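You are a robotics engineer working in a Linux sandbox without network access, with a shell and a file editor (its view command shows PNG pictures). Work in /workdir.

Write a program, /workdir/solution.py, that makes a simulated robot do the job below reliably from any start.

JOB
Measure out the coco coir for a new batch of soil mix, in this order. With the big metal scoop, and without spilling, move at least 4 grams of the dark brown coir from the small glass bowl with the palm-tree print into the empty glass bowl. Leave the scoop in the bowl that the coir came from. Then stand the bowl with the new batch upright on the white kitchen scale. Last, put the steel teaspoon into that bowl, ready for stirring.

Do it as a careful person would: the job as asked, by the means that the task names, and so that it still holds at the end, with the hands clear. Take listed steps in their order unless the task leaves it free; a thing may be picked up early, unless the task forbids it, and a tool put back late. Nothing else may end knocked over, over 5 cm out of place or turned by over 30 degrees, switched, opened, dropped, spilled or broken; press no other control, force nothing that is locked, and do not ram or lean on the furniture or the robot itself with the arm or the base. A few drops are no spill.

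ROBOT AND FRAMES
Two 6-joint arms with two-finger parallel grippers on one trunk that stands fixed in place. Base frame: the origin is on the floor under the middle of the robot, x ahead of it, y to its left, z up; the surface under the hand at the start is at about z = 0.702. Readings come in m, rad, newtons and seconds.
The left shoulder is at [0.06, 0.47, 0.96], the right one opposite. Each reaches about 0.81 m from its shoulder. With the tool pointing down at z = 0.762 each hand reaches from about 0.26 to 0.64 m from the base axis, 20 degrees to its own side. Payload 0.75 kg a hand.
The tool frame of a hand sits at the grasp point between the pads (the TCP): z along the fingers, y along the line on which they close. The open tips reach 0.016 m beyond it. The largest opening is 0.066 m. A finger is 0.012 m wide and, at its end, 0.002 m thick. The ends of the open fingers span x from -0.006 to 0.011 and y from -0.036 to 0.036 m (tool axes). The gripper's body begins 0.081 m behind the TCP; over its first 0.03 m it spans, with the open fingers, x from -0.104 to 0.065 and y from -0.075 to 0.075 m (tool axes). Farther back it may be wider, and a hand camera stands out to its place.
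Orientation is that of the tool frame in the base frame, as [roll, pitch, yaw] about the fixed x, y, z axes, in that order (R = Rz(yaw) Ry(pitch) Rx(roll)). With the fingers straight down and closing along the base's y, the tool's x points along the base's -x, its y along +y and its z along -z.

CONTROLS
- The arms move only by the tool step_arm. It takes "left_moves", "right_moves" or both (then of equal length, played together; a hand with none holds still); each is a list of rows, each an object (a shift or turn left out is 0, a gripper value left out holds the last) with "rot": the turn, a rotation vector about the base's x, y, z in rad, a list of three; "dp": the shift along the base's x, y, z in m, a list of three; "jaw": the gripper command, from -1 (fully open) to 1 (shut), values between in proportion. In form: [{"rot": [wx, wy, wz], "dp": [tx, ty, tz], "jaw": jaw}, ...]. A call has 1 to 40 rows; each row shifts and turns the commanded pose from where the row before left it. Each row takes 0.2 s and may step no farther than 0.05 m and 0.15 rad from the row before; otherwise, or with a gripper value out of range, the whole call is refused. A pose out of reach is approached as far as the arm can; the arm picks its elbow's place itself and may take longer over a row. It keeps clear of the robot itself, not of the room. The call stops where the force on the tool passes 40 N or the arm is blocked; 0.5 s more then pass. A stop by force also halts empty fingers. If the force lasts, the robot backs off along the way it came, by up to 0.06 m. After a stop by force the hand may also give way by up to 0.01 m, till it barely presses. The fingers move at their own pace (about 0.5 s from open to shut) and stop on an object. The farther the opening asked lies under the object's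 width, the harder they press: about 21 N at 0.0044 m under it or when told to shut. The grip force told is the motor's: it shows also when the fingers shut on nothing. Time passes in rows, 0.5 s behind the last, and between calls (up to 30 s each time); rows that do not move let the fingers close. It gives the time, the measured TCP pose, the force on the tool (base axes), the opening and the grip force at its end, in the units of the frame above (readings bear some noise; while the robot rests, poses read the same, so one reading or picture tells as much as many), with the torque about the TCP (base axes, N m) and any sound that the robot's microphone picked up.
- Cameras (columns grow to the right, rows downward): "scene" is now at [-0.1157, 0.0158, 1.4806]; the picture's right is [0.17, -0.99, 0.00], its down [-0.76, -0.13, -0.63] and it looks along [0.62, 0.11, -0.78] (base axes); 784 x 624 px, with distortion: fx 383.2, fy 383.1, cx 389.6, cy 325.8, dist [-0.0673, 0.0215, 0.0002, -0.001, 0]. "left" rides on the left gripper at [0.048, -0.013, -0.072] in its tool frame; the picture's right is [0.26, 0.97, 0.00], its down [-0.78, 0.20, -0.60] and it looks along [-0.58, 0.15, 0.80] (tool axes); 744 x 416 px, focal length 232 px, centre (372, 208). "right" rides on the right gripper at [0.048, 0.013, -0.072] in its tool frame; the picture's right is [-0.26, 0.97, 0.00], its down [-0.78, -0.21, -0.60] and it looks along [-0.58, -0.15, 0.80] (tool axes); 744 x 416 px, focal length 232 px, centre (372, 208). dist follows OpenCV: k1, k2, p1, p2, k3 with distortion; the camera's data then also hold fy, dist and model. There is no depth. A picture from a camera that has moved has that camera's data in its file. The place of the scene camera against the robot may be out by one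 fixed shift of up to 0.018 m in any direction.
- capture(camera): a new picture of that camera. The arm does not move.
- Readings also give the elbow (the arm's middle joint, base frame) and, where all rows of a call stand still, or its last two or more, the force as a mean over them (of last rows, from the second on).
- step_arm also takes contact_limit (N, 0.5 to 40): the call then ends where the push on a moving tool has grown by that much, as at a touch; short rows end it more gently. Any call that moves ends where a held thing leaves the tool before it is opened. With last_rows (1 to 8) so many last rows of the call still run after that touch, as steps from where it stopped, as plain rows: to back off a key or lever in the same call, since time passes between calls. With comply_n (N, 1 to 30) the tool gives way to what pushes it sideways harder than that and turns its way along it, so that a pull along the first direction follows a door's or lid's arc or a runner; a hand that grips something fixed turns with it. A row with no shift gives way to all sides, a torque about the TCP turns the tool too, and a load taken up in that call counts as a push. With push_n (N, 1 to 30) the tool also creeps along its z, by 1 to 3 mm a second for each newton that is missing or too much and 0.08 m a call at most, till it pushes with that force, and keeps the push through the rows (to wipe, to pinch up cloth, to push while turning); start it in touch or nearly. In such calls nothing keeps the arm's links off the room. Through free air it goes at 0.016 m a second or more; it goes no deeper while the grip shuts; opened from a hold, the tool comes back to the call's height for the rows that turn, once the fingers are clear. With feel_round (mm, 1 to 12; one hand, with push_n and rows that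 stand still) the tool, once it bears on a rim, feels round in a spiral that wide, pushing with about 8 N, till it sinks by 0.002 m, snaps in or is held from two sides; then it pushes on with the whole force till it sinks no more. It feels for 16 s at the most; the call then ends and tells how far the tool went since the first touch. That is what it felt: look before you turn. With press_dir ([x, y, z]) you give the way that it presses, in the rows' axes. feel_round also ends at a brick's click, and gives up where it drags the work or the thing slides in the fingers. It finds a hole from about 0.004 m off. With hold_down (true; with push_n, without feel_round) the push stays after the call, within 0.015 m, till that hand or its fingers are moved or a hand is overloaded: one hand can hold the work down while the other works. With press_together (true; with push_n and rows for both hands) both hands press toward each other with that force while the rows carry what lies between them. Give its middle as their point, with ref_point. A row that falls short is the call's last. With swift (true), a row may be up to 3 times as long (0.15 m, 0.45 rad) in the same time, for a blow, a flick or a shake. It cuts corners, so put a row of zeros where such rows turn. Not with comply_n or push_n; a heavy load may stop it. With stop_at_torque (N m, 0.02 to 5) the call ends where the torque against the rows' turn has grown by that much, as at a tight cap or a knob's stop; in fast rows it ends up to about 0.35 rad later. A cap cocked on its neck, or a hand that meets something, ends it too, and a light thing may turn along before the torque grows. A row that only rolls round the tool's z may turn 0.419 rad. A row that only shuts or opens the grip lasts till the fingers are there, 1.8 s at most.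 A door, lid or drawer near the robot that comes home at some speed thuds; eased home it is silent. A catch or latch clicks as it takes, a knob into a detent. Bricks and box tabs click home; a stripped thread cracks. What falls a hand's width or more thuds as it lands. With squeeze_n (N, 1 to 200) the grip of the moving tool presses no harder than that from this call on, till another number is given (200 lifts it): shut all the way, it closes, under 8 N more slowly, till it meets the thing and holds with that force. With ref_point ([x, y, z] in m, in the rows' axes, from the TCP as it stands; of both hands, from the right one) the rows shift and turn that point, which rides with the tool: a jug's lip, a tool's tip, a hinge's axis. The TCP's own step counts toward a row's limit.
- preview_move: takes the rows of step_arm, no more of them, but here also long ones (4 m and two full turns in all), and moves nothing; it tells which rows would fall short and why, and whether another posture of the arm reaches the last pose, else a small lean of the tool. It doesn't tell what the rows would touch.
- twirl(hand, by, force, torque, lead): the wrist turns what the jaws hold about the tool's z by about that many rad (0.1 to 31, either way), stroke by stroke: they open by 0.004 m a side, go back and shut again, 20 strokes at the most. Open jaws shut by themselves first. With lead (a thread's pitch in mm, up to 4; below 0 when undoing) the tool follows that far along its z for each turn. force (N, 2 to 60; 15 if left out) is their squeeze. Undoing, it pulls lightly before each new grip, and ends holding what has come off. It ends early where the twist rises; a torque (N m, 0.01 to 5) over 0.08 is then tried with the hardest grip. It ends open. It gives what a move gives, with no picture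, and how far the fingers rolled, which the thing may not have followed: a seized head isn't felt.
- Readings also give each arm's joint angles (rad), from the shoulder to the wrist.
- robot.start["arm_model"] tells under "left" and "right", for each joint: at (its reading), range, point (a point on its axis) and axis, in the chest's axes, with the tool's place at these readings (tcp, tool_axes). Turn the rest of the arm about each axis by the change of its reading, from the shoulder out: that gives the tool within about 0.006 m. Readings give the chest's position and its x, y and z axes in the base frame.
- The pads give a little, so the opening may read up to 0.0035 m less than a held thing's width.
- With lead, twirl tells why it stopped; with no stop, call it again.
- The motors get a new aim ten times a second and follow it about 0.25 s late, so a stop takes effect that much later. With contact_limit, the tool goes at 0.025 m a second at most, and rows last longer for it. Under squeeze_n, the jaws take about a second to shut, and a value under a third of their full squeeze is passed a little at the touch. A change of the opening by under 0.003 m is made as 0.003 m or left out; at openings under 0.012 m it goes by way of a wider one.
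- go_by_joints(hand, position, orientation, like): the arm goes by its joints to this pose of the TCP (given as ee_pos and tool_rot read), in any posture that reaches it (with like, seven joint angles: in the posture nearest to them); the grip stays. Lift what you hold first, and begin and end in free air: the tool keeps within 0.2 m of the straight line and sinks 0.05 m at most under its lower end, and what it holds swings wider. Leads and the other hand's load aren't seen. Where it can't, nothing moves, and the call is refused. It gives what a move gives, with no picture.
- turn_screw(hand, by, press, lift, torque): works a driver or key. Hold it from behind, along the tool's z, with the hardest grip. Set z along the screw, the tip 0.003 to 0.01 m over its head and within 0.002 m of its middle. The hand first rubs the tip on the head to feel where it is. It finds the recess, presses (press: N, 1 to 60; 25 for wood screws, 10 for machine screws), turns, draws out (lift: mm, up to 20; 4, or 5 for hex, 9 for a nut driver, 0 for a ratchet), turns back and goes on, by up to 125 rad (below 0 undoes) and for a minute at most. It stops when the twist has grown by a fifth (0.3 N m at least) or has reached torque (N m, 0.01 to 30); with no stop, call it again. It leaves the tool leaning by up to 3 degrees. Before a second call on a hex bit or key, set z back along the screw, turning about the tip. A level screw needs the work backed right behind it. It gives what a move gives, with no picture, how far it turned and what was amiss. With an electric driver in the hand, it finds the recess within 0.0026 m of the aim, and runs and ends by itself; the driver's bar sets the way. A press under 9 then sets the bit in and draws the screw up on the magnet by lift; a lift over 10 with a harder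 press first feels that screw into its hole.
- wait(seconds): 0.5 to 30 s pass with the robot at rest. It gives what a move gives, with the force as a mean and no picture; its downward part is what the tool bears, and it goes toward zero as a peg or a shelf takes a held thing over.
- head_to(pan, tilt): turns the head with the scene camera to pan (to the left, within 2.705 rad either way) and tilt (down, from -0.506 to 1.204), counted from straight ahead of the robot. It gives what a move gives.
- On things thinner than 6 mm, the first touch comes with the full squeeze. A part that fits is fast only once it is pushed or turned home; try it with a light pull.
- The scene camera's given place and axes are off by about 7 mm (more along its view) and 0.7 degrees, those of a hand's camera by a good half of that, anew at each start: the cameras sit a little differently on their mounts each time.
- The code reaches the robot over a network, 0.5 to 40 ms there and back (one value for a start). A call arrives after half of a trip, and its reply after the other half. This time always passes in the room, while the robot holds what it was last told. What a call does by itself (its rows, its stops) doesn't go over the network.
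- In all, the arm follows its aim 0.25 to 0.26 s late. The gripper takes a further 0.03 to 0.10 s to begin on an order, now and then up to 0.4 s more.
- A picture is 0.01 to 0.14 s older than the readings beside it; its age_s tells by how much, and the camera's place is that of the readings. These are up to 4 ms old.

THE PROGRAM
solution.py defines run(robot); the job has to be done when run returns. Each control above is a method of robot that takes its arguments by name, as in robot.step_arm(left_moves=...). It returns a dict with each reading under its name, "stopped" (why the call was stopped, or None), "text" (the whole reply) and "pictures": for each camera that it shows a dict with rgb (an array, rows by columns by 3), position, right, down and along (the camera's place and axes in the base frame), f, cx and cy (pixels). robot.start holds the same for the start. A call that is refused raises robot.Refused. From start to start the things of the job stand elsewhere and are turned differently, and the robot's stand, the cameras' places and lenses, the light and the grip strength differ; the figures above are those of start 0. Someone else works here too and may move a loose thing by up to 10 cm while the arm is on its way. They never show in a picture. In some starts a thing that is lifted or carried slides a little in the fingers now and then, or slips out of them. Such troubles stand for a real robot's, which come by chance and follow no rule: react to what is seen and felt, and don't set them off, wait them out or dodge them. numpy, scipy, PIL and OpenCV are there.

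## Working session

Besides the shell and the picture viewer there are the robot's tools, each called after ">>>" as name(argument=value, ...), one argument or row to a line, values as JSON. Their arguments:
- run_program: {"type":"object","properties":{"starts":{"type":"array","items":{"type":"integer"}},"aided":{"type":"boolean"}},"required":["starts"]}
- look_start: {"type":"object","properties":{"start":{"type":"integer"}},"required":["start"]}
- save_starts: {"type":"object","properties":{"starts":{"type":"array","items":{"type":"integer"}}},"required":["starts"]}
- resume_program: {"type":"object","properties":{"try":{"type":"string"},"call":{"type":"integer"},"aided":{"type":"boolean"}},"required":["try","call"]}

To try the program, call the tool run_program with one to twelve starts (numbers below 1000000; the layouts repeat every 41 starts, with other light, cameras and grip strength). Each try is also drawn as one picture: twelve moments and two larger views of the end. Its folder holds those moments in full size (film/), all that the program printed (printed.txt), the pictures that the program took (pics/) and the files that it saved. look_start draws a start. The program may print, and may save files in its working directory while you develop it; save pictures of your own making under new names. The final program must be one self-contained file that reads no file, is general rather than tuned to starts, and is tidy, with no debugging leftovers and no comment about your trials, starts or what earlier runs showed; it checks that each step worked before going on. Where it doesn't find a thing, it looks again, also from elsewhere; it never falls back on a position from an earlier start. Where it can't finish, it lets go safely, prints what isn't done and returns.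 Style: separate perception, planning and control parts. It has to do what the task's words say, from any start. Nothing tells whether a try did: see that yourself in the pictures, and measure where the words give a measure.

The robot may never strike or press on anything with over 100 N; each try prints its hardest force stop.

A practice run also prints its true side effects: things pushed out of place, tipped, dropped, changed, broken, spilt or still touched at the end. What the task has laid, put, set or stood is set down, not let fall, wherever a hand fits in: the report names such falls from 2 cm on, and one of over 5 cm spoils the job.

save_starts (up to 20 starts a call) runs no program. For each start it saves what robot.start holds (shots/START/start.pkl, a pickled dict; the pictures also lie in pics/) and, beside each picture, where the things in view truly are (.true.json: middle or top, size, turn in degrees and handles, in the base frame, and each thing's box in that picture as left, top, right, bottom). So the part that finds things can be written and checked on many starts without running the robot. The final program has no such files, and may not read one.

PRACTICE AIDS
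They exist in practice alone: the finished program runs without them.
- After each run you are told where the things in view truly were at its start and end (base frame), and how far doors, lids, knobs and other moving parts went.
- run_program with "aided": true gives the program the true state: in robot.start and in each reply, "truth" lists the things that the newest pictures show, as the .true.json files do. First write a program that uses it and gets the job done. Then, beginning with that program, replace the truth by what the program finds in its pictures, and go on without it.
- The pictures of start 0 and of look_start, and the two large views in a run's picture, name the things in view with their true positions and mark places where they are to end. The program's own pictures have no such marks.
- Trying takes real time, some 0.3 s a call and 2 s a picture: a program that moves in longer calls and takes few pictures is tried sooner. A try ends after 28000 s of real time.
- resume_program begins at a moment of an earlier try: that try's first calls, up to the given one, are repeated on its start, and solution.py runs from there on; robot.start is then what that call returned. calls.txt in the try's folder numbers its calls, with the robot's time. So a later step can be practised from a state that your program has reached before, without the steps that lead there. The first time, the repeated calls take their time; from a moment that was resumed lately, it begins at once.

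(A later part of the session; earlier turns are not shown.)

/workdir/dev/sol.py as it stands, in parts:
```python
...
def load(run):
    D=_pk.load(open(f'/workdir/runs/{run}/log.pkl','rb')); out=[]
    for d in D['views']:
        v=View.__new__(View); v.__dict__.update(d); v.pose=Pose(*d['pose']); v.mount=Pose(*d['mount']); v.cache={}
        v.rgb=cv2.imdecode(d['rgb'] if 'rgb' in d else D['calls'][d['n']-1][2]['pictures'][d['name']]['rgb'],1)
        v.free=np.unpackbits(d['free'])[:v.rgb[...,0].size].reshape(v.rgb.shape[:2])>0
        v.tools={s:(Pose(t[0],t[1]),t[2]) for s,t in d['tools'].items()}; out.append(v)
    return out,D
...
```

```bash
cd /workdir && cat src/50_planning.py
```

```text
# =============================================================================
# Planning
# =============================================================================

PLATE = np.array([[-0.5, -0.7, 0.765], [0.185, 0.7, 0.832]])
HEADINGS = np.radians(np.arange(-180, 180, 15))
TURNS = Pose(R=rot_z(HEADINGS))
HOVER = 0.05
GAPE = {SCOOP: 0.045, COIR_BOWL: 0.035, BATCH_BOWL: 0.035, SPOON: 0.045}


class World:
    """Where things stand, as last seen."""

    def __init__(self):
        self.poses = {}
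        self.clutter = None

    def distance(self, points, ignore=()):
        """How far the points lie from the robot's base plate and from the things."""
        nearest = box_distance(points, *PLATE)
        for shape, pose in self.poses.items():
            if shape not in ignore:
                nearest = np.minimum(nearest, shape.distance(pose.inv().apply(points)))
        return nearest


def hold_across(point, lean, roll, flip):
    """Tool poses on a handle that lies along x: straight down, but leaning toward x and rolled about it."""
    return Pose(point, rot_x(roll) @ rot_y(np.pi - lean) @ rot_z(np.where(flip, 0, np.pi)))


def lowered(bowl, poses, points, gap):
    """The poses, in the bowl's frame, moved up or down till the points lie that gap over the glass."""
    return poses.shifted(bowl.lift(poses.apply(points), gap)[..., None] * UP)


def digging(course, near_gap):
    """Poses of the scoop in the coir bowl, for its pitches (degrees) and its tip's places from the middle."""
    pitch, place = np.transpose(course)
    R = rot_y(np.radians(pitch))
    poses = Pose(place[:, None] * [1, 0, 0] - turned(R, SCOOP.TIP), R)
    return lowered(COIR_BOWL, poses, SCOOP.pan, np.where(SCOOP.pan[:, 0] > 0.09, 0.002, near_gap))


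def pouring(aside, twist, shares):
    """Poses of the scoop in the batch bowl from level to past upright, tipping aside and twisting meanwhile."""
    overturn = np.radians(95) + 0.3 * np.abs(aside)
    last = Pose(R=rot_z(twist) @ rot_exp(overturn[:, None] * heading(aside + np.pi / 2)))
    R = Pose().toward(last[:, None], shares).R
    return lowered(BATCH_BOWL, Pose(-turned(R, SCOOP.LOAD), R), SCOOP.pan, 0.011)


def carrying(start, end, height, pivot):
    """Seven poses that lift a thing, take it across and set it down; it turns about its pivot on the way."""
    first, last = ((pose @ Pose(pivot)) for pose in (start, end))
    top = np.maximum(first.p[..., 2], last.p[..., 2]) + height
    first, last = (pose.shifted((top - pose.p[..., 2])[..., None] * UP) for pose in (first, last))
    across = [first.toward(last, share) @ Pose(-pivot) for share in np.linspace(0, 1, 5)]
    poses = [Pose(start.p + 0 * last.p, start.R), *across, Pose(end.p + 0 * first.p, end.R)]
    return Pose(np.stack([pose.p for pose in poses], -2), np.stack([pose.R for pose in poses], -3))


def short_of(shape, tools, distance):
    """The tool's poses that far before closing in on the thing: along the fingers, but from above for the teaspoon."""
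    return tools.shifted(distance * unit(-tools.R[..., 2] + (10 * UP if shape is SPOON else 0)))


def carried(shape, hold):
    """The balls of a held thing in the tool's frame."""
    return balls(hold.inv().apply(shape.balls[:, :3]), shape.balls[:, 3])


def scoop_holds():
    """Holds on the scoop's handle, how awkward each is, and how far askew the fingers may close."""
    lean, roll, flip = combinations(np.radians([-55, -45, -30, -15, 0, 10, 20, 30, 40]),
                                    np.radians(np.arange(-45, 46, 15)), [False, True])
    return hold_across(SCOOP.GRIP, lean, roll, flip), 0.4 * np.abs(roll) + 0.5 * np.maximum(-lean, 0), np.zeros(1)


def spoon_holds():
    """The same for the teaspoon, with the tips of the shut fingers just over the table."""
    lean, roll, flip = combinations(np.radians([-50, -43, -36, -27, -15, 0, 15, 27, 36, 43, 50]),
                                    np.radians([-20, -10, 0, 10, 20]), [False, True])
    holds = hold_across(SPOON.GRIP, lean, roll, flip)
    sink = (holds.apply(HAND.tips(0.006))[..., 2].min(-1) - 0.001) / -holds.R[:, 2, 2]
    return holds @ Pose(np.outer(sink, UP)), 0.8 * lean**2 + 5 * roll**2, np.radians(np.arange(-60, 61, 12))


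def cheapest(cost, failure):
    """The index of the least cost."""
    if not np.isfinite(cost).any():
        raise Trouble(failure)
    return np.unravel_index(np.argmin(cost), cost.shape)


STROKE = digging([(65, -0.028), (58, -0.016), (50, -0.001), (43, 0.014), (37, 0.028), (32, 0.038), (27, 0.046),
                  (22, 0.053), (16, 0.058), (10, 0.061), (4, 0.062), (-3, 0.06), (-10, 0.052), (-15, 0.04)], 0.005)
STROKE = Pose.chain(STROKE[0].shifted(UP * 0.045), STROKE, STROKE[-1].shifted(UP * 0.015))
BEDDING = digging([(55, -0.008), (45, 0.012), (37, 0.028), (31, 0.039)], 0.003)
BEDDING = Pose.chain(BEDDING[0].shifted(UP * 0.045), BEDDING, digging([(29, 0.04)], 0.0))
POUR_ASIDE, POUR_TWIST = combinations(np.radians([-20, 0, 20]), np.radians(np.arange(-120, 121, 30)))
POURS = pouring(POUR_ASIDE, POUR_TWIST, np.linspace(0, 1, 9))
HOLDS = {SCOOP: scoop_holds(), SPOON: spoon_holds()}


class Planner:
    """Finds moves for one arm that it can reach and that keep clear of everything."""

    def __init__(self, arm, other, world):
        self.arm, self.other, self.world = arm, other, world

    def tightness(self, q, opening, load, ignore):
        """For each posture: the least clearance of forearm, hand and load, and a cost for passing close."""
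        elbow, wrist, tool = self.arm.kin.links(q)
        parts = [(HAND.fingers(opening), 0.006), (HAND.BODY, 0.03)] + ([] if load is None else [(load, 0.02)])
        riding = np.concatenate([part for part, _ in parts])
        fore = wrist[..., None, :] + np.linspace(0.15, 1, 6)[:, None] * (elbow - wrist)[..., None, :]
        middles = np.concatenate([tool.apply(riding[:, :3]), fore], -2)
        radii = np.r_[riding[:, 3], [0.04] * 6]
        room = np.concatenate([[room] * len(part) for part, room in parts] + [[0.03] * 6])
        clear = self.world.distance(middles, ignore) - radii
        if self.other not in ignore:
            clear = np.minimum(clear, ball_distance(middles, self.other.bulk()) - radii - 0.02)
        clear = np.minimum(clear, middles[..., 2] - radii - TABLE + np.where(room < 0.03, 0.008, 0))
        cost = 30 * np.maximum(room - clear, 0).max(-1)
        if self.world.clutter is not None:
            cost += 40 * np.maximum(room + radii - self.world.clutter.distance(middles), 0).max(-1)
        return clear.min(-1), cost

    def rate(self, tools, opening, load=None, ignore=()):
        """A cost for each course of tool poses (the last axis); infinite where it can't be followed."""
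        q = self.arm.inverse(tools)
        room, steps = self.arm.room(q).min(-1), np.abs(np.diff(q, axis=-2))
        able = (room > 0.04) & (steps.max((-1, -2), initial=0) < 1.2)
        cost = np.where(able, 8 * np.maximum(0.45 - room, 0)**2 + 0.05 * steps[..., [3, 5]].sum((-1, -2)), np.inf)
        places = np.argwhere(able)
        for k in range(0, len(places), 200):
            index = tuple(places[k:k + 200].T)
            clear, tight = self.tightness(q[index], opening, load, ignore)
            cost[index] += np.where(clear.min(-1) > 0, tight.max(-1), np.inf)
        return cost

    def route(self, goal, load=None, ignore=()):
        """Joint angles by which the arm gets to the goal's: straight, or rising and drawing in on the way."""
        start, opening = self.arm.target(), self.arm.opening()

        def ways_out(q):
            tool = self.arm.forward(q)
            inward = unit((self.arm.kin.shoulder - tool.p) * [1, 1, 0])
            shifts = [UP * 0.06, UP * 0.14, UP * 0.14 + inward * 0.06, UP * 0.22 + inward * 0.1, -0.08 * tool.R[:, 2]]
            steps = self.arm.inverse(tool.shifted(np.array(shifts)))
            return [[]] + [[step] for step in steps if self.arm.room(step) > 0 and np.abs(step - q).max() < 1.5]

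        least = min(0.004, self.tightness(np.array([start, goal]), opening, load, ignore)[0].min() - 0.002)
        middle = (start + goal) / 2
        routes = [[start, *out, *via, *home, goal] for out in ways_out(start) for home in ways_out(goal)
                  for via in ([], [np.r_[middle[0], PARKED[1:3], middle[3:]]])]
        costs = []
        for route in routes:
            legs = np.abs(np.diff(route, axis=0)) @ [1, 1, 1, 0.3, 0.5, 0.3]
            dense = np.concatenate([np.linspace(a, b, int(leg / 0.06) + 2) for a, b, leg in zip(route, route[1:], legs)])
            clear, tight = self.tightness(dense, opening, load, ignore)
            costs.append(0.5 * legs.sum() + tight.sum() if clear.min() > least else np.inf)
            if len(costs) == 1 and tight.max() == 0:
                break
        return routes[cheapest(np.array(costs), f"the {self.arm.side} arm finds no free way")[0]][1:]

    def view(self, point, distance, toward=None, unlike=()):
        """A tool pose whose camera has the point clear of the fingers: seen along a direction, and a new one."""
        around, dip, roll = combinations(HEADINGS[::2], np.radians([40, 55, 70, 85]), HEADINGS[::2])
        aim = rot_z(around) @ rot_y(np.pi / 2 + dip) @ rot_z(roll)
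        sight = aim[..., 2]
        R = aim @ rot_exp([-0.07 * self.arm.kin.sign, 0.25, 0])
        tools = Pose(point - distance * sight - turned(R, [0.048, 0.013 * self.arm.kin.sign, -0.072]), R)
        cost = 2 * self.rate(tools[:, None], FULL_OPENING) + 1 - sight @ unit(-UP if toward is None else toward)
        cost += 0.04 * np.abs(self.arm.inverse(tools) - self.arm.target()).sum(-1)
        line = point - sight[:, None] * np.linspace(0.06, distance, 5)[:, None]
        cost += 20 * np.maximum(0.03 - ball_distance(line, self.other.bulk()).min(-1), 0)
        for eye in unlike:
            cost += 6 * np.maximum(sight @ unit(point - eye) - 0.8, 0)
        return tools[cheapest(cost, f"the {self.arm.side} camera can't get a view")]

    def reaching(self, shape, poses, holds):
        """The cost of closing in on the thing, or of drawing back from it, at these poses with these holds."""
        tools = short_of(shape, (poses @ holds)[..., None], np.array([[HOVER], [0.0]]))
        return self.rate(tools, GAPE[shape] * 0.8, ignore=(shape, self.other))

    def pick(self, shape, use_of):
        """How to pick up a utensil: a hold, the turn that the closing fingers give the thing, and a way.

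        The way is None if the hold serves for the later work, whose cost use_of tells.
        Otherwise it lays the thing where a better hold can be had.
        """
        holds, awkward, skews = HOLDS[shape]
        askew = Pose(shape.GRIP, rot_z(skews)) @ Pose(-shape.GRIP)
        reach = self.reaching(shape, self.world.poses[shape] @ askew, holds[:, None]) + 2 * skews**2
        askew, reach = askew[reach.argmin(1)], reach.min(1) + awkward
        use = use_of(holds) + awkward
        cheapest(use, f"the {shape.name} can't be brought where it is needed")
        direct = reach + use
        if direct.min() > use.min() + 1.2:
            first, later = np.argsort(reach)[:8], np.argsort(use)[:8]
            lying = self.world.poses[shape] @ askew[first]
            ways, cost = self.shifts(shape, lying, holds[first], holds[later], use[later])
            cost += 0.5 * reach[first, None, None]
            if cost.min(initial=np.inf) + 0.7 < direct.min():
                k, place, height = cheapest(cost, "")
                return holds[first[k]], askew[first[k]], ways[k, place, height]
        k, = cheapest(direct, f"the {shape.name} can't be picked up where it lies")
        return holds[k], askew[k], None

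    def shifts(self, shape, lying, holds, later_holds, use):
        """For each hold, ways to free places on the table, at several heights, and what each costs in all."""
        here, ignore = self.world.poses[shape], (shape, self.other)
        x, y, yaw = combinations(np.arange(-0.2, 0.13, 0.04), np.arange(-0.2, 0.21, 0.04), HEADINGS)
        places = Pose(np.c_[here.p[0] + x, here.p[1] + y, np.full(len(x), TABLE)], rot_z(yaw)) @ shape.LYING
        points = places.apply(shape.balls[::2, :3])
        free = (self.world.distance(points, ignore).min(-1) > 0.025) & (points[..., 0].min(-1) > PLATE[1, 0] + 0.03)
        if self.world.clutter is not None:
            free &= self.world.clutter.distance(points).min(-1) > 0.02
        places = places[free]
        distance, angle = here.gap(places)
        later = (self.reaching(shape, places[:, None], later_holds) + use).min(-1) + 1.5 * distance + 0.1 * angle
        best = np.argsort(later + 0.3 * self.reaching(shape, places[:, None], holds).min(-1))[:60]
        heights = np.array([0.012, 0.04, 0.1])
        ways = carrying(lying[:, None, None], places[best][:, None], heights, shape.GRIP)
        cost = np.stack([self.rate(ways[k] @ holds[k], 0.018, carried(shape, holds[k]), ignore) for k in range(8)])
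        cost += self.reaching(shape, places[best], holds[:, None])[..., None]
        return ways, 0.3 * cost + later[best, None] + 3 * heights

    def scooping(self, holds):
        """Costs for each hold on the scoop, heading of the stroke, heading of the pour and kind of pour."""
        poses, ignore = self.world.poses, (SCOOP, self.other)
        strokes = (poses[COIR_BOWL] @ TURNS)[:, None] @ STROKE[[0, 1, 3, 5, 7, 9, 11, 13, 15]]
        stroke = self.rate(strokes @ holds[:, None, None], 0.018, ignore=ignore)
        pours = (poses[BATCH_BOWL] @ TURNS)[:, None, None] @ POURS[:, ::2]
        cost = np.full(stroke.shape + pours.shape[:2], np.inf)
        for k in np.flatnonzero(np.isfinite(stroke).any(1)):
            pour = self.rate(pours @ holds[k], 0.018, ignore=ignore) + 0.4 * np.abs(POUR_ASIDE)
            before = self.arm.inverse(strokes[:, -1] @ holds[k])
            after = self.arm.inverse(pours[:, 0, 0] @ holds[k])
            swing = np.abs(before[:, None] - after).max(-1)
            cost[k] = stroke[k, :, None, None] + pour + np.where(swing < 2.4, 0.15 * swing, np.inf)[..., None]
        return cost

    def scoop_run(self, hold):
        """The scoop's poses for a stroke through the coir, and on from its end to the end of the pour."""
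        cost = self.scooping(hold[None])[0]
        for _ in range(40):
            dig, tip, kind = cheapest(cost, "the scoop can't reach both bowls in this grip")
            stroke = self.world.poses[COIR_BOWL] @ TURNS[dig] @ STROKE
            pour = self.world.poses[BATCH_BOWL] @ TURNS[tip] @ POURS[kind]
            if np.isfinite(self.rate((self.ferry(stroke[-1], pour[0]) @ hold)[None], 0.018, ignore=(SCOOP, self.other))):
                return stroke, pour
            cost[dig, tip] = np.inf
        raise Trouble("the scoop can't get from bowl to bowl in this grip")

    def pour(self, start, hold):
        """The scoop's poses from where it is, to the batch bowl, and those of the pour."""
        pours = (self.world.poses[BATCH_BOWL] @ TURNS)[:, None, None] @ POURS
        cost = self.rate(pours[:, :, ::2] @ hold, 0.018, ignore=(SCOOP, self.other)) + 0.4 * np.abs(POUR_ASIDE)
        ferries = [self.ferry(start, pours[k, 0, 0]) for k in range(len(HEADINGS))]
        cost += np.array([self.rate((ferry @ hold)[None], 0.018, ignore=(SCOOP, self.other)) for ferry in ferries])
        tip, kind = cheapest(cost + 0.15 * np.abs(wrap(HEADINGS - bearing(start.R[:, 0])))[:, None],
                             "the scoop can't reach the batch bowl in this grip")
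        return ferries[tip], pours[tip, kind]

    @staticmethod
    def ferry(start, level):
        """The loaded scoop's way, tip up, from one bowl to a level pose over the other."""
        load = Pose(SCOOP.LOAD)
        end = (level @ load @ Pose(R=rot_y(np.radians(-12)))).shifted(UP * 0.03)
        return Pose.chain((start @ load).toward(end, np.linspace(0, 1, 9)) @ load.inv(), level)

    def scoop_use(self, holds):
        """What the later work costs with each hold on the scoop."""
        cost = np.full(holds.shape, np.inf)
        upright = (holds.R[:, 0, 2] > -0.01) & (np.abs(holds.R[:, 1, 2]) < 0.55)
        cost[upright] = self.scooping(holds[upright]).min((1, 2, 3))
        return cost

    def bedding(self, hold):
        """The scoop's poses for laying it into the coir bowl."""
        ways = (self.world.poses[COIR_BOWL] @ TURNS)[:, None] @ BEDDING
        ignore = (SCOOP, self.other)
        cost = self.rate(ways @ hold, 0.018, ignore=ignore)
        cost += self.reaching(SCOOP, ways[:, -1], hold)
        handle = ways[:, -1].apply([-0.09, 0, 0])
        for shape in (BATCH_BOWL, SPOON):
            if shape in self.world.poses:
                cost += 6 * np.maximum(0.24 - np.linalg.norm((handle - self.world.poses[shape].p)[:, :2], axis=1), 0)
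        return ways[cheapest(cost, "the scoop can't be laid into the coir bowl")]

    def bowl_grip(self, bowl, goal):
        """A hold on the bowl's rim from which it can be stood at the goal."""
        around, lean, flip = combinations(HEADINGS, np.radians([-30, -15, 0, 15, 30]), [False, True])
        level = bowl.height - 0.014
        wall = np.array([0, np.interp(level, bowl.levels, bowl.radii) - bowl.WALL / 2, level])
        holds = Pose(R=rot_z(around)) @ hold_across(wall, lean, np.radians(-12), flip)
        standing = self.world.poses[bowl]
        cost = self.reaching(bowl, standing, holds) + np.abs(lean)
        best = np.argsort(cost)[:40]
        cost = cost[best] + [self.bowl_ways(bowl, standing, holds[k], goal)[1].min() for k in best]
        return holds[best[cheapest(cost, f"the {bowl.name} can't be reached")]]

    def bowl_ways(self, bowl, start, hold, goal):
        """Ways to stand the held bowl upright at the goal, turned more or less, and their costs."""
        turns = np.radians(np.arange(-120, 121, 15))
        ends = Pose(goal, rot_z(bearing(start.R[:, 0]) + turns))
        rise = max(goal[2], TABLE + SCALE.PAN[2]) + 0.02 - max(goal[2], start.p[2])
        ways = carrying(start, ends, max(rise, 0.0), np.zeros(3))
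        ignore = (bowl, SCALE, SPOON, self.other)
        cost = self.rate(ways @ hold, 0.004, carried(bowl, hold), ignore) + 0.3 * np.abs(turns)
        return ways, cost + self.reaching(bowl, ends, hold)

    def spoon_use(self, holds):
        """What laying the teaspoon into the batch bowl costs with each hold."""
        return np.array([self.spoon_ways(holds[k])[1].min() for k in range(holds.shape[0])])

    def spoon_ways(self, hold):
        """Ways to lay the held teaspoon on the batch bowl's floor with its handle on the rim, and their costs."""
        R = rot_y(np.radians(38))
        leaning = lowered(BATCH_BOWL, Pose([0.02, 0, 0] - turned(R, SPOON.TIP), R), SPOON.hull, 0.003)
        ways = (self.world.poses[BATCH_BOWL] @ TURNS)[:, None] @ leaning.shifted(np.outer([0.09, 0.03, 0], UP))
        ignore = (SPOON, self.other)
        return ways, self.rate(ways @ hold, 0.02, ignore=ignore)
```

```bash
cd /workdir && cat dev/build.sh dev/harness.py dev/common.py dev/lay.py dev/t1.py dev/vv.py dev/dry.py
```

```text
#!/bin/bash
# [REPLAY="run,n"] build.sh [experiment files]  -> solution.py ; also dev/sol.py for offline use
cd /workdir
R=None; [ -n "$REPLAY" ] && R="('${REPLAY%,*}',${REPLAY#*,})"
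{ cat src/*.py dev/harness.py; echo "REPLAY=$R"; [ -n "$1" ] && cat "$@"; } > dev/sol.py
if [ -n "$1" ]; then cp dev/sol.py solution.py; else cat src/*.py > solution.py; fi
python3 -m py_compile solution.py

# ---------------- dev harness ----------------
import pickle as _pk, time as _time, os as _os, sys as _sys, traceback as _tb
np.set_printoptions(suppress=True,precision=3,linewidth=200)
_F=open('out.txt','w') if __name__!='sol' else _sys.stdout
def P(*a): print(*a,file=_F,flush=True)
class EndOfLog(BaseException): pass
def _pack(r):
    r=dict(r)
    if r.get('pictures'): r['pictures']={k:dict(p,rgb=cv2.imencode('.png',p['rgb'],[16,1])[1]) for k,p in r['pictures'].items()}
    return r
def _unpack(r):
    r=dict(r)
    if r.get('pictures'): r['pictures']={k:dict(p,rgb=cv2.imdecode(p['rgb'],1)) for k,p in r['pictures'].items()}
    return r
def _flat(x):
    if isinstance(x,dict): return [v for k in sorted(x) for v in _flat(x[k])]
    if isinstance(x,(list,tuple,np.ndarray)): return [v for e in x for v in _flat(e)]
    return [float(x)] if isinstance(x,(int,float)) else [hash(x)%7]
class Spy:
    """Logs calls; with replay=(run,n) answers the first n calls from that run's log."""
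    def __init__(s,robot,replay=None):
        s._r=robot; s.calls=[]; s.truth={}; s.n=0; s.queue=[]; s.warned=False
        s.Refused=robot.Refused if robot else type('Refused',(Exception,),{})
        if replay:
            D=_pk.load(open(f'/workdir/runs/{replay[0]}/log.pkl','rb')); s.start=_unpack(D['start']); s.queue=D['calls'][:replay[1]]
        else: s.start=robot.start
        s._take(s.start)
    def _take(s,r):
        for t in r.get('truth') or []: s.truth[t['name']]=t
    def __getattr__(s,name):
        def g(**kw):
            if s.queue:
                n0,kw0,p=s.queue.pop(0)
                if n0!=name: raise EndOfLog(f'diverged at {s.n+1}: {n0} vs {name}')
                a,b=_flat(kw0),_flat(kw)
                if not s.warned and (len(a)!=len(b) or np.abs(np.array(a)-b).max()>2e-4): P('replay: other arguments at call',s.n+1); s.warned=True
                r=_unpack(p)
            elif s._r is None: raise EndOfLog('end of log')
            else:
                r=getattr(s._r,name)(**kw); p=_pack(r)
            s._take(r); s.n+=1; s.calls.append((name,kw,p))
            if r.get('stopped'): P('STOPPED',s.n,r['stopped'])
            return r
        return g
VIEWS=[]
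_look=Rig.look
def _spy_look(self,name,*a,**k):
    v=_look(self,name,*a,**k); v.n=self.robot.n; v.truth=dict(self.robot.truth); v.tools={s:(a.pose(),a.opening()) for s,a in self.arms.items()}; VIEWS.append(v); return v
Rig.look=_spy_look
def dump(robot):
    def pack(v):
        d={k:x for k,x in v.__dict__.items() if k not in('cache','pose','mount','tools','rgb')}
        d['pose']=(v.pose.p,v.pose.R); d['mount']=(v.mount.p,v.mount.R); d['tools']={s:(t.p,t.R,o) for s,(t,o) in v.tools.items()}
        d['free']=np.packbits(v.free); return d
    _pk.dump(dict(views=[pack(v) for v in VIEWS],calls=robot.calls,start=_pack(robot.start)),open('log.pkl','wb'))
def load(run):
    D=_pk.load(open(f'/workdir/runs/{run}/log.pkl','rb')); out=[]
    for d in D['views']:
        v=View.__new__(View); v.__dict__.update(d); v.pose=Pose(*d['pose']); v.mount=Pose(*d['mount']); v.cache={}
        v.rgb=cv2.imdecode(d['rgb'] if 'rgb' in d else D['calls'][d['n']-1][2]['pictures'][d['name']]['rgb'],1)
        v.free=np.unpackbits(d['free'])[:v.rgb[...,0].size].reshape(v.rgb.shape[:2])>0
        v.tools={s:(Pose(t[0],t[1]),t[2]) for s,t in d['tools'].items()}; out.append(v)
    return out,D

def survey(rig):
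    for a in rig.arms.values(): a.glide([PARKED],0.045,0.14)
    rig.aim_head(0.0,0.85)
    views=[rig.look('scene')]
    for side,a in rig.arms.items():
        own=[]
        for q in SURVEY_POSTURES:
            a.glide([q],0.045,0.14); own.append(rig.look(side))
        a.glide([PARKED],0.045,0.14)
        m=~finger_mask(own); a.free=m
        for v in own: v.free=m
        views+=own
    t=_time.time(); n=calibrate(rig,views); P('cal',n,round(_time.time()-t,1),rig.scene_error)
    for a in rig.arms.values(): P(np.degrees(a.offsets),a.base_error*1000,a.mount_error[:3]*1000,np.degrees(a.mount_error[3:]))
    return views
def cart(a,poses,step=0.02,turn=0.1):
    qs=a.inverse(in_steps(Pose.chain(a.forward(a.goal+a.offsets),*poses),step,turn))[1:]
    assert a.room(qs).min()>0,qs
    return a.follow(qs)
def true_scoop(robot):
    t=robot.truth['flour scoop']; return Pose(np.r_[t['centre'][:2],0.724],rot_z(np.radians(t['yaw'])+np.pi))@Pose([-0.02,0,0],rot_x(np.radians(-10.2)))
def foot(robot,n): return np.r_[robot.truth[n]['centre'][:2],TABLE]
def show(robot,a,S=None):
    t=robot.truth['flour scoop']; b=robot.truth['small palm-print bowl']
    P(robot.n,'err',*err(a),'F',np.round(a.read('contact_force'),1),'scoop',t['centre'],t['tilt'],'want',None if S is None else (S.apply([0.02,0,0]),round(np.degrees(np.arccos(S.R[2,2])))),'bowl',b['centre'],b['yaw'],b['tilt'])
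def view_q(a,target,direction,dist):
    c=[a.inverse(look_at(a,target,direction,dist,heading(h))) for h in HEADINGS]
    return max(c,key=lambda q:min(a.room(q),0.4)-0.1*abs(q[5])-0.1*abs(q[3]))
def err(a): 
    w=a.forward(a.goal+a.offsets); h=a.pose(); return np.round((h.p-w.p)*1000,1),np.round(np.degrees(rot_log(h.R@w.R.T)),1)
def tool_axes(z,x):
    z=unit(z); x=unit(np.array(x,float)-z*(np.array(x)@z)); return np.column_stack([x,np.cross(z,x),z])
def look_at(a,target,direction,dist,roll_ref):
    """tool pose whose camera sees target in the clear part of the picture"""
    ray=unit([-0.2,-0.13*a.kin.sign,1.0]); cam=np.array([0.048,0.013*a.kin.sign,-0.072])
    R=tool_axes(direction,roll_ref)@tool_axes(ray,[1,0,0]).T
    return Pose(np.array(target)-unit(direction)*dist-R@cam,R)
def run(robot):
    robot=Spy(robot,REPLAY)
    try: experiment(robot)
    finally: dump(robot)
import sys,json,pickle; sys.path.insert(0,'/workdir/dev')
from sol import *
class Cyl:
    def __init__(s,r,h): s.r=r; s.h=h
    def distance(s,p):
        a=np.hypot(p[...,0],p[...,1])-s.r; b=p[...,2]-s.h
        return np.hypot(np.maximum(a,0),np.maximum(b,0))+np.minimum(np.maximum(a,b),0)
def truth(i):
    T={}
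    for c in ['scene','left','right']:
        for t in json.load(open(f'/workdir/shots/{i}/pics/000_{c}.true.json'))['things']: T.setdefault(t['name'],t)
    return T
def flat(t,dyaw=0): return Pose(np.r_[t['centre'][:2],TABLE],rot_z(np.radians(t['yaw']+dyaw)))
class FakeRobot:
    def __init__(s,i): s.start=pickle.load(open(f'/workdir/shots/{i}/start.pkl','rb'))
def layout(i):
    T=truth(i); rig=Rig(FakeRobot(i)); w=World()
    if not all(n in T for n in('flour scoop','small palm-print bowl','medium palm-print bowl','kitchen scale')): return None
    w.poses[COIR_BOWL]=flat(T['small palm-print bowl'],90); w.poses[BATCH_BOWL]=flat(T['medium palm-print bowl'],90)
    w.poses[SCALE]=flat(T['kitchen scale'],90); w.poses[SCOOP]=flat(T['flour scoop'],180)@Pose([-0.02,0,0.022])
    w.poses[Cyl(0.048,0.085)]=w.poses[COIR_BOWL].shifted([0.035,-0.2,0]); w.poses[Cyl(0.14,0.226)]=w.poses[COIR_BOWL].shifted([0.23,-0.15,0])
    w.poses[Cyl(0.072,0.073)]=w.poses[BATCH_BOWL].shifted([0.24,0.245,0]); w.poses[Cyl(0.114,0.113)]=w.poses[BATCH_BOWL].shifted([0.43,-0.055,0])
    return rig,w,T
def planners(rig,w): return [Planner(rig.arms[a],rig.arms[b],w) for a,b in (SIDES,SIDES[::-1])]
def park(rig):
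    r=dict(rig.reading)
    for s,a in rig.arms.items():
        t=a.kin.forward(PARKED); r[s+'_ee_pos']=t.p; r[s+'_tool_rot']=Rotation.from_matrix(t.R).as_euler('xyz')
    rig.reading=r
    for a in rig.arms.values(): a.anchor()
def angles(h):
    z=h.R[:,2]; return f"lean {np.degrees(np.arcsin(z[0])):3.0f} roll {np.degrees(np.arctan2(z[1],-z[2])):3.0f} flip {int(h.R[0,0]<0)}"
from lay import *
import time
for i in (map(int,sys.argv[1:]) if sys.argv[1:] else range(41)):
    rig,w,T=layout(i); park(rig); R,L=planners(rig,w); t0=time.time(); msg=f"{i:2d} {w.poses[SCOOP].p[:2]}{np.degrees(bearing(w.poses[SCOOP].R[:,0])):4.0f}"
    if 'teaspoon' in T: w.poses[SPOON]=flat(T['teaspoon'])
    def pick(pl,shape,use):
        global msg
        for n in range(3):
            hold,sk,way=pl.pick(shape,use)
            msg+=' |'+angles(hold).replace('lean','').replace('roll','').replace('flip','')+(f" sk{np.degrees(bearing(sk.R[:,0])):3.0f}" if shape is SPOON else '')
            if way is None: return hold
            msg+=f" -> {way[-1].p[:2]}{np.degrees(bearing(way[-1].R[:,0])):4.0f} h{way[1].p[2]-way[0].p[2]:.2f}"; w.poses[shape]=way[-1]
    try:
        hold=pick(R,SCOOP,R.scoop_use)
        st,po=R.scoop_run(hold); msg+=f" st{np.degrees(bearing(st[0].R[:,0])):4.0f} po{np.degrees(bearing(po[0].R[:,0])):4.0f}"
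        R.pour(st[-1],hold)
        w.poses[SCOOP]=R.bedding(hold)[-1]; msg+=f" bed{np.degrees(bearing(w.poses[SCOOP].R[:,0])):4.0f}"
        goal=w.poses[SCALE].apply(SCALE.PAN); h=L.bowl_grip(BATCH_BOWL,goal); ways,c=L.bowl_ways(BATCH_BOWL,w.poses[BATCH_BOWL],h,goal); k=c.argmin()
        w.poses[BATCH_BOWL]=ways[k,-1]
        msg+=f" || spoon {w.poses[SPOON].p[:2]}"; pick(L,SPOON,L.spoon_use)
    except Trouble as e: msg+=' TROUBLE '+str(e)
    print(msg,f'{time.time()-t0:.0f}s')
# vv.py run from to [cols scale] [gamma] [name]: montage of logged views
import sys; sys.path.insert(0,'/workdir/dev')
from sol import *; from mont import montage
V,D=load(sys.argv[1]); sel=eval('np.r_['+sys.argv[2]+']'); cols=int(sys.argv[3]); sc=float(sys.argv[4])
crop=eval('np.s_['+sys.argv[5]+']') if len(sys.argv)>5 else np.s_[:]
sel=[k for k in sel if k<len(V)]
montage([V[k].rgb[crop][...,::-1] for k in sel],cols,'/workdir/view/m1.png',sc,[f'{k} {V[k].name} n{V[k].n}' for k in sel]); print(len(V))
# dry run with a perfect fake arm, to catch crashes before using the simulator
from lay import *
import sol
i=int(sys.argv[1]); rig,w,T=layout(i)
class R(FakeRobot):
    Refused=Exception
    def __init__(s,i):
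        super().__init__(i); s.start['truth']=list(T.values()); s.r=dict(s.start)
    def step_arm(s,**k):
        for side in SIDES:
            for row in k.get(side+'_moves',[]):
                s.r[side+'_ee_pos']=np.array(s.r[side+'_ee_pos'])+row.get('dp',0)
                s.r[side+'_tool_rot']=(Rotation.from_rotvec(row.get('rot',[0,0,0]))*Rotation.from_euler('xyz',s.r[side+'_tool_rot'])).as_euler('xyz')
        s.r['stopped']=None; return dict(s.r,pictures={})
    def wait(s,**k): return s.step_arm()
    head_to=wait
    def capture(s,camera): return s.start
sol.survey=lambda rig:[a.glide([PARKED]) for a in rig.arms.values()]
sol.P=lambda *a:None
sol.experiment(Spy(R(i))); print('ok')
```

```bash
cd /workdir && cat dev/e3.py dev/e4.py dev/v4.py dev/mont.py; python3 - <<'E'
import json
for t in json.load(open('/workdir/shots/0/pics/000_scene.true.json'))['things']: print(t)
E
```

```text
def experiment(robot):
    rig=Rig(robot); survey(rig); a=rig.arms['right']; L=rig.arms['left']
    G=hold_across([-0.037,0,0],np.radians(30),np.radians(10),False)
    T=true_scoop(robot)@G
    a.glide([a.inverse(T.shifted(UP*0.15))]); cart(a,[T.shifted(UP*0.04)]); a.settle()
    cart(a,[T],0.012); a.settle(); a.grip(0); P('open',a.opening(),a.read('gripper_force'))
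    cart(a,[T.shifted(UP*0.16)]); rig.look('right'); P('held',robot.n)
    for rep in range(2):
        c=foot(robot,'small palm-print bowl'); m=foot(robot,'medium palm-print bowl')
        path=Pose(c,rot_z(np.radians(85)))@scoop_over(COIR_BOWL,STROKE,0.002)
        cart(a,[path[0].shifted(UP*0.11)@G]); cart(a,[path[0].shifted(UP*0.045)@G]); a.settle()
        L.glide([view_q(L,c+UP*0.04,[-0.4,-0.7,-0.7],0.2)]); rig.look('left'); show(robot,a,path[0].shifted(UP*0.045))
        for k in range(0,14,2):
            cart(a,[path[k:k+2]@G],0.005,0.04); rig.look('left'); show(robot,a,path[k+1])
        up=path[-1].shifted(UP*0.02); cart(a,[up@G],0.005); rig.look('left'); rig.look('scene')
        L.glide([view_q(L,m+UP*0.04,[-0.2,-0.8,-0.7],0.25)])
        d=Pose(m,rot_z(np.radians(105)))@scoop_over(BATCH_BOWL,POUR,0.008)
        cart(a,[d[0].shifted(UP*0.01)@G],0.008,0.04); rig.look('left')
        for k in (1,3):
            cart(a,[d[k:k+2]@G],0.006,0.04); rig.look('left'); show(robot,a,d[k+1])
        cart(a,[d[-1]@G],0.006,0.04); cart(a,[d[-1].shifted(UP*0.1)@G]); rig.look('left'); rig.look('scene')
def pour(bowl,way,overturn,gap):
    R=rot_exp(overturn[:,None]*heading(way+np.pi/2))
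    place=np.interp(overturn,[0.3,1.4],[0.0,0.0])
    poses=Pose(place[:,None]*[1,0,0]-turned(R,[0.112,0,-0.01]),R)
    return poses.shifted(bowl.lift(poses.apply(SCOOP.pan),gap)[:,None]*UP)
def experiment(robot):
    rig=Rig(robot); survey(rig); a=rig.arms['right']; L=rig.arms['left']
    G=hold_across([-0.037,0,0],np.radians(30),np.radians(10),False)
    T=true_scoop(robot)@G
    a.glide([a.inverse(T.shifted(UP*0.15))]); cart(a,[T.shifted(UP*0.04)]); a.settle()
    cart(a,[T],0.012); a.settle(); a.grip(0); P('open',a.opening(),a.read('gripper_force'))
    cart(a,[T.shifted(UP*0.16)]); rig.look('right'); P('held',robot.n)
    for rep in range(2):
        c=foot(robot,'small palm-print bowl'); m=foot(robot,'medium palm-print bowl')
        path=Pose(c,rot_z(np.radians(85)))@scoop_over(COIR_BOWL,STROKE,0.002)
        cart(a,[path[0].shifted(UP*0.11)@G]); cart(a,[path[0].shifted(UP*0.045)@G]); a.settle()
        L.glide([view_q(L,c+UP*0.04,[-0.4,-0.7,-0.7],0.2)]); rig.look('left'); show(robot,a,path[0].shifted(UP*0.045))
        for k in range(0,14,2):
            cart(a,[path[k:k+2]@G],0.005,0.04); rig.look('left'); show(robot,a,path[k+1])
        up=path[-1].shifted(UP*0.02); cart(a,[up@G],0.005); rig.look('left'); rig.look('scene')
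        P('resume',robot.n)
        L.glide([view_q(L,m+UP*0.04,[-0.3,-0.8,-0.7],0.22)])
        w=World(); w.poses[COIR_BOWL]=Pose(c); w.poses[BATCH_BOWL]=Pose(m); pl=Planner(a,w)
        d=Pose(m,rot_z(HEADINGS))[:,None]@pour(BATCH_BOWL,np.radians(35),np.radians([0,15,30,45,55,63,71,79,87,95,103]),0.01)
        cost=pl.rate(d@G,0.018); print(cost); d=d[cost.argmin()]; print(a.inverse(d@G))
        cart(a,[d[0].shifted(UP*0.01)@G],0.008,0.04); cart(a,[d[:3]@G],0.008,0.04)
        for k in range(3,11):
            cart(a,[d[k]@G],0.006,0.04); rig.look('left'); show(robot,a,d[k])
        rig.look('scene'); return
import sys,glob; sys.path.insert(0,'/workdir/dev')
from sol import *; from mont import montage
from scipy.optimize import least_squares
from scipy.interpolate import PchipInterpolator as PI
V7,_=load('007_start3'); V8,_=load('008_start0')
def TP(v):
    t=v.truth['flour scoop']; c=np.array(t['centre']); h=np.array(t['handles'][0]); return Pose(c,rot_z(np.radians(t['yaw'])))
# scoop frame: origin where handle axis meets the back wall, x to the tip
F0=Pose([0.020,0,0.001],rot_x(np.radians(11.2))@rot_z(np.pi))
groups=[(V7[-4:],TP(V7[-2])@F0),([V7[k] for k in (17,18)],TP(V7[17])@F0),([V8[k] for k in (19,20)],TP(V8[19])@F0)]
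U=np.array([0,0.04,0.07,0.09,0.105,0.118,0.126,0.13])
sh0=np.r_[[0.0,0.04,0.07,0.09,0.105,0.118,0.127,0.13],[0.036,0.0375,0.0375,0.036,0.032,0.023,0.012,0],[0.0105,0.0105,0.010,0.006,-0.001,-0.010,-0.015,-0.017], [0.008,0.0075,0.0085,0.0105,0.009],0.07,-0.089]
def curves(sh):
    X,W,H=sh[:8],sh[8:16].copy(),sh[16:24]; W[-1]=0
    pts=np.c_[X,W,H]; full=np.r_[pts,pts[-2::-1]*[1,-1,1]]; s=np.r_[0,np.cumsum(np.linalg.norm(np.diff(np.r_[np.c_[sh0[:8],sh0[8:16],sh0[16:24]],(np.c_[sh0[:8],-sh0[8:16],sh0[16:24]])[-2::-1]],axis=0),axis=1))]
    from scipy.interpolate import CubicSpline
    f=CubicSpline(s,full); t=np.linspace(0.002,s[-1]-0.002,110); rim=f(t); T=unit(f(t,1))
    b=np.linspace(-0.93,0.93,24)[:,None]; back=np.array([X[0],0,H[0]])+b*[0,W[0],0]
    return np.r_[rim,back],np.r_[T,np.tile([0,1,0],(24,1))]
def metal(v):
    f=v.rgb.astype(np.float32)+8; return np.log(f[...,0]/f[...,2])
def measure(v,X,T,rad):
    u=v.project(X); t=unit(v.project(X+T*1e-3)-u+1e-9); n=np.c_[-t[:,1],t[:,0]]
    o=np.arange(-rad,rad+0.01,0.25); g=(u[:,None]+n[:,None]*o[None,:,None]).astype(np.float32)
    im=cv2.GaussianBlur(v.rgb.astype(np.float32),(0,0),0.6); p=cv2.remap(im,g[...,0],g[...,1],cv2.INTER_LINEAR)
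    d=np.linalg.norm(p[:,4:]-p[:,:-4],axis=2); k=d.argmax(1); ok=(d.max(1)>15)&(u[:,0]>8)&(u[:,0]<736)&(u[:,1]>8)&(u[:,1]<408)
    return u+n*o[2:-2][k][:,None],n,ok
x=np.r_[sh0,np.zeros(18)]
for rad in (9,7,5,4,3,2.5,2.5):
    M=[]
    X,T=curves(x[:31])
    for g,(vs,S) in enumerate(groups):
        S2=S.nudged(x[31+6*g:37+6*g])
        for v in vs: M.append((g,v,*measure(v,S2.apply(X),T@S2.R.T,rad*(2 if g==1 else 1))))
    def res(x):
        X,T=curves(x[:31]); r=[]
        for g,v,u,n,ok in M:
            r.append((((v.project(groups[g][1].nudged(x[31+6*g:37+6*g]).apply(X))-u)*n).sum(1)*ok)*(0.5 if g==1 else 1))
        return np.r_[np.concatenate(r),(x[:8]-sh0[:8])/[0.0001,0.0003,0.0003,0.001,0.001,0.002,0.002,0.004],(x[8:31]-sh0[8:])/0.005,x[31:]/np.tile([0.004,0.004,0.002,0.05,0.03,0.05],3)]
    x=least_squares(res,x,loss='cauchy',f_scale=max(rad/4,0.7),x_scale=0.01,max_nfev=15).x
print(np.round(x[:24].reshape(3,8)*1000,1)); print(x[31:].reshape(3,6)*[1000,1000,1000,57.3,57.3,57.3])
ims=[]
def rect(v,S,plane,off,res=0.00035):
    a=np.arange(-0.1,0.145,res); b=np.arange(0.05,-0.05,-res) if plane=='top' else np.arange(0.035,-0.035,-res); A,B=np.meshgrid(a,b)
    X=np.stack([A,B,np.full_like(A,off)],-1) if plane=='top' else np.stack([A,np.full_like(A,off),B],-1)
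    im=v.sample(v.rgb,S.apply(X))[...,::-1].copy()
    for xx in np.arange(-0.09,0.141,0.01):
        for y in np.arange(-0.04,0.041,0.01): cv2.circle(im,(int((xx+0.1)/res),int((b[0]-y)/res)),1,(0,0,255) if abs(xx)<1e-6 or abs(y)<1e-6 else (255,0,0),-1)
    c=S.inv().apply(v.pose.p); C=curves(x[:31])[0]; ax=2 if plane=='top' else 1; C=c+(C-c)*((off-c[ax])/(C[:,ax]-c[ax]))[:,None]
    for p in C: cv2.circle(im,(int((p[0]+0.1)/res),int((b[0]-p[3-ax])/res)),1,(0,255,0),-1)
    return im
G=[g[1].nudged(x[31+6*k:37+6*k]) for k,g in enumerate(groups)]
for g in G[1:]: print('rest',g.p[2],Rotation.from_matrix(g.R).as_euler('xyz',degrees=True))
montage([rect(V7[-4],G[0],'side',0),rect(V7[-3],G[0],'side',0),rect(V7[18],G[1],'top',0.003),rect(V8[20],G[2],'top',0.003)],2,'view/m1.png')
import sys, cv2, numpy as np
def montage(ims, cols, out, scale=1.0, labels=None):
    ims=[cv2.resize(i,None,fx=scale,fy=scale,interpolation=cv2.INTER_AREA if scale<1 else cv2.INTER_CUBIC) if scale!=1 else i.copy() for i in ims]
    h=max(i.shape[0] for i in ims); w=max(i.shape[1] for i in ims)
    rows=(len(ims)+cols-1)//cols
    M=np.zeros((rows*h,cols*w,3),np.uint8)
    for k,i in enumerate(ims):
        if i.ndim==2: i=cv2.cvtColor(i,cv2.COLOR_GRAY2BGR)
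        if labels is not None: cv2.putText(i,str(labels[k]),(3,14),0,0.5,(0,255,255),1)
        M[(k//cols)*h:(k//cols)*h+i.shape[0],(k%cols)*w:(k%cols)*w+i.shape[1]]=i
    cv2.imwrite(out,M)
if __name__=='__main__':
    out,cols,scale=sys.argv[1],int(sys.argv[2]),float(sys.argv[3])
    montage([cv2.imread(f) for f in sys.argv[4:]],cols,out,scale,[f.split('/')[-1] for f in sys.argv[4:]])
{'name': 'flour scoop', 'centre': [0.262, -0.164, 0.723], 'size': [0.219, 0.075, 0.041], 'yaw': 142.0, 'tilt': 0, 'foot_top_z': [0.702, 0.743], 'handles': [[0.21, -0.125, 0.727]], 'box': [490, 387, 548, 436]}
{'name': 'small palm-print bowl', 'centre': [0.46, -0.07, 0.738], 'size': [0.144, 0.144, 0.073], 'yaw': -90.0, 'tilt': 0, 'foot_top_z': [0.702, 0.775], 'box': [441, 304, 503, 359]}
{'name': 'medium palm-print bowl', 'centre': [0.37, 0.1, 0.742], 'size': [0.17, 0.17, 0.081], 'yaw': -90.0, 'tilt': 0, 'foot_top_z': [0.702, 0.783], 'box': [356, 316, 433, 384]}
{'name': 'kitchen scale pan', 'top': [0.338, 0.29, 0.72], 'size': [0.146, 0.14], 'yaw': -90.0}
{'name': 'teaspoon', 'centre': [0.554, 0.096, 0.709], 'size': [0.14, 0.029, 0.014], 'yaw': 19.0, 'tilt': 0, 'foot_top_z': [0.702, 0.716], 'handles': [[0.536, 0.089, 0.709]], 'box': [398, 287, 412, 320]}
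{'name': 'kitchen scale tare button', 'centre': [0.234, 0.235, 0.721], 'handles': [[0.234, 0.235, 0.723]], 'moves': 'slides', 'axis': [0.0, 0.0, -1.0], 'now': -0.0, 'shut_open': [0.0, 0.002], 'box': [318, 399, 326, 406]}
{'name': 'kitchen scale', 'centre': [0.32, 0.29, 0.711], 'size': [0.17, 0.22, 0.018], 'yaw': -90.0, 'tilt': 0, 'foot_top_z': [0.702, 0.72], 'box': [262, 328, 354, 407]}
{'name': 'small nursery pot', 'centre': [0.495, -0.27, 0.744], 'size': [0.095, 0.095, 0.085], 'yaw': -90.0, 'tilt': 0, 'foot_top_z': [0.702, 0.787], 'box': [535, 308, 581, 355]}
```

View /workdir/start0/pics/000_scene.png

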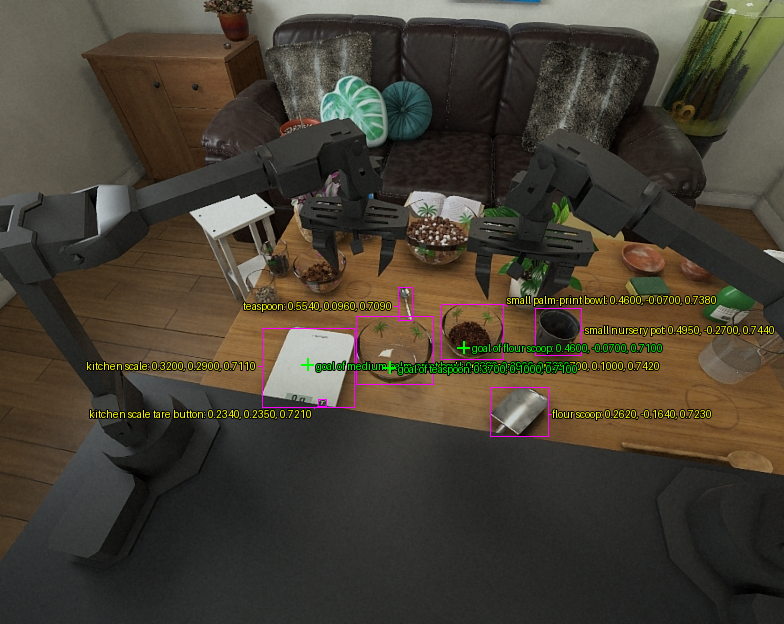

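```bash
cd /workdir && export OMP_NUM_THREADS=1 OPENBLAS_NUM_THREADS=1 && dev/build.sh && python3 dev/vv.py 010_start8 0:17 3 0.62
```

```text
48
```

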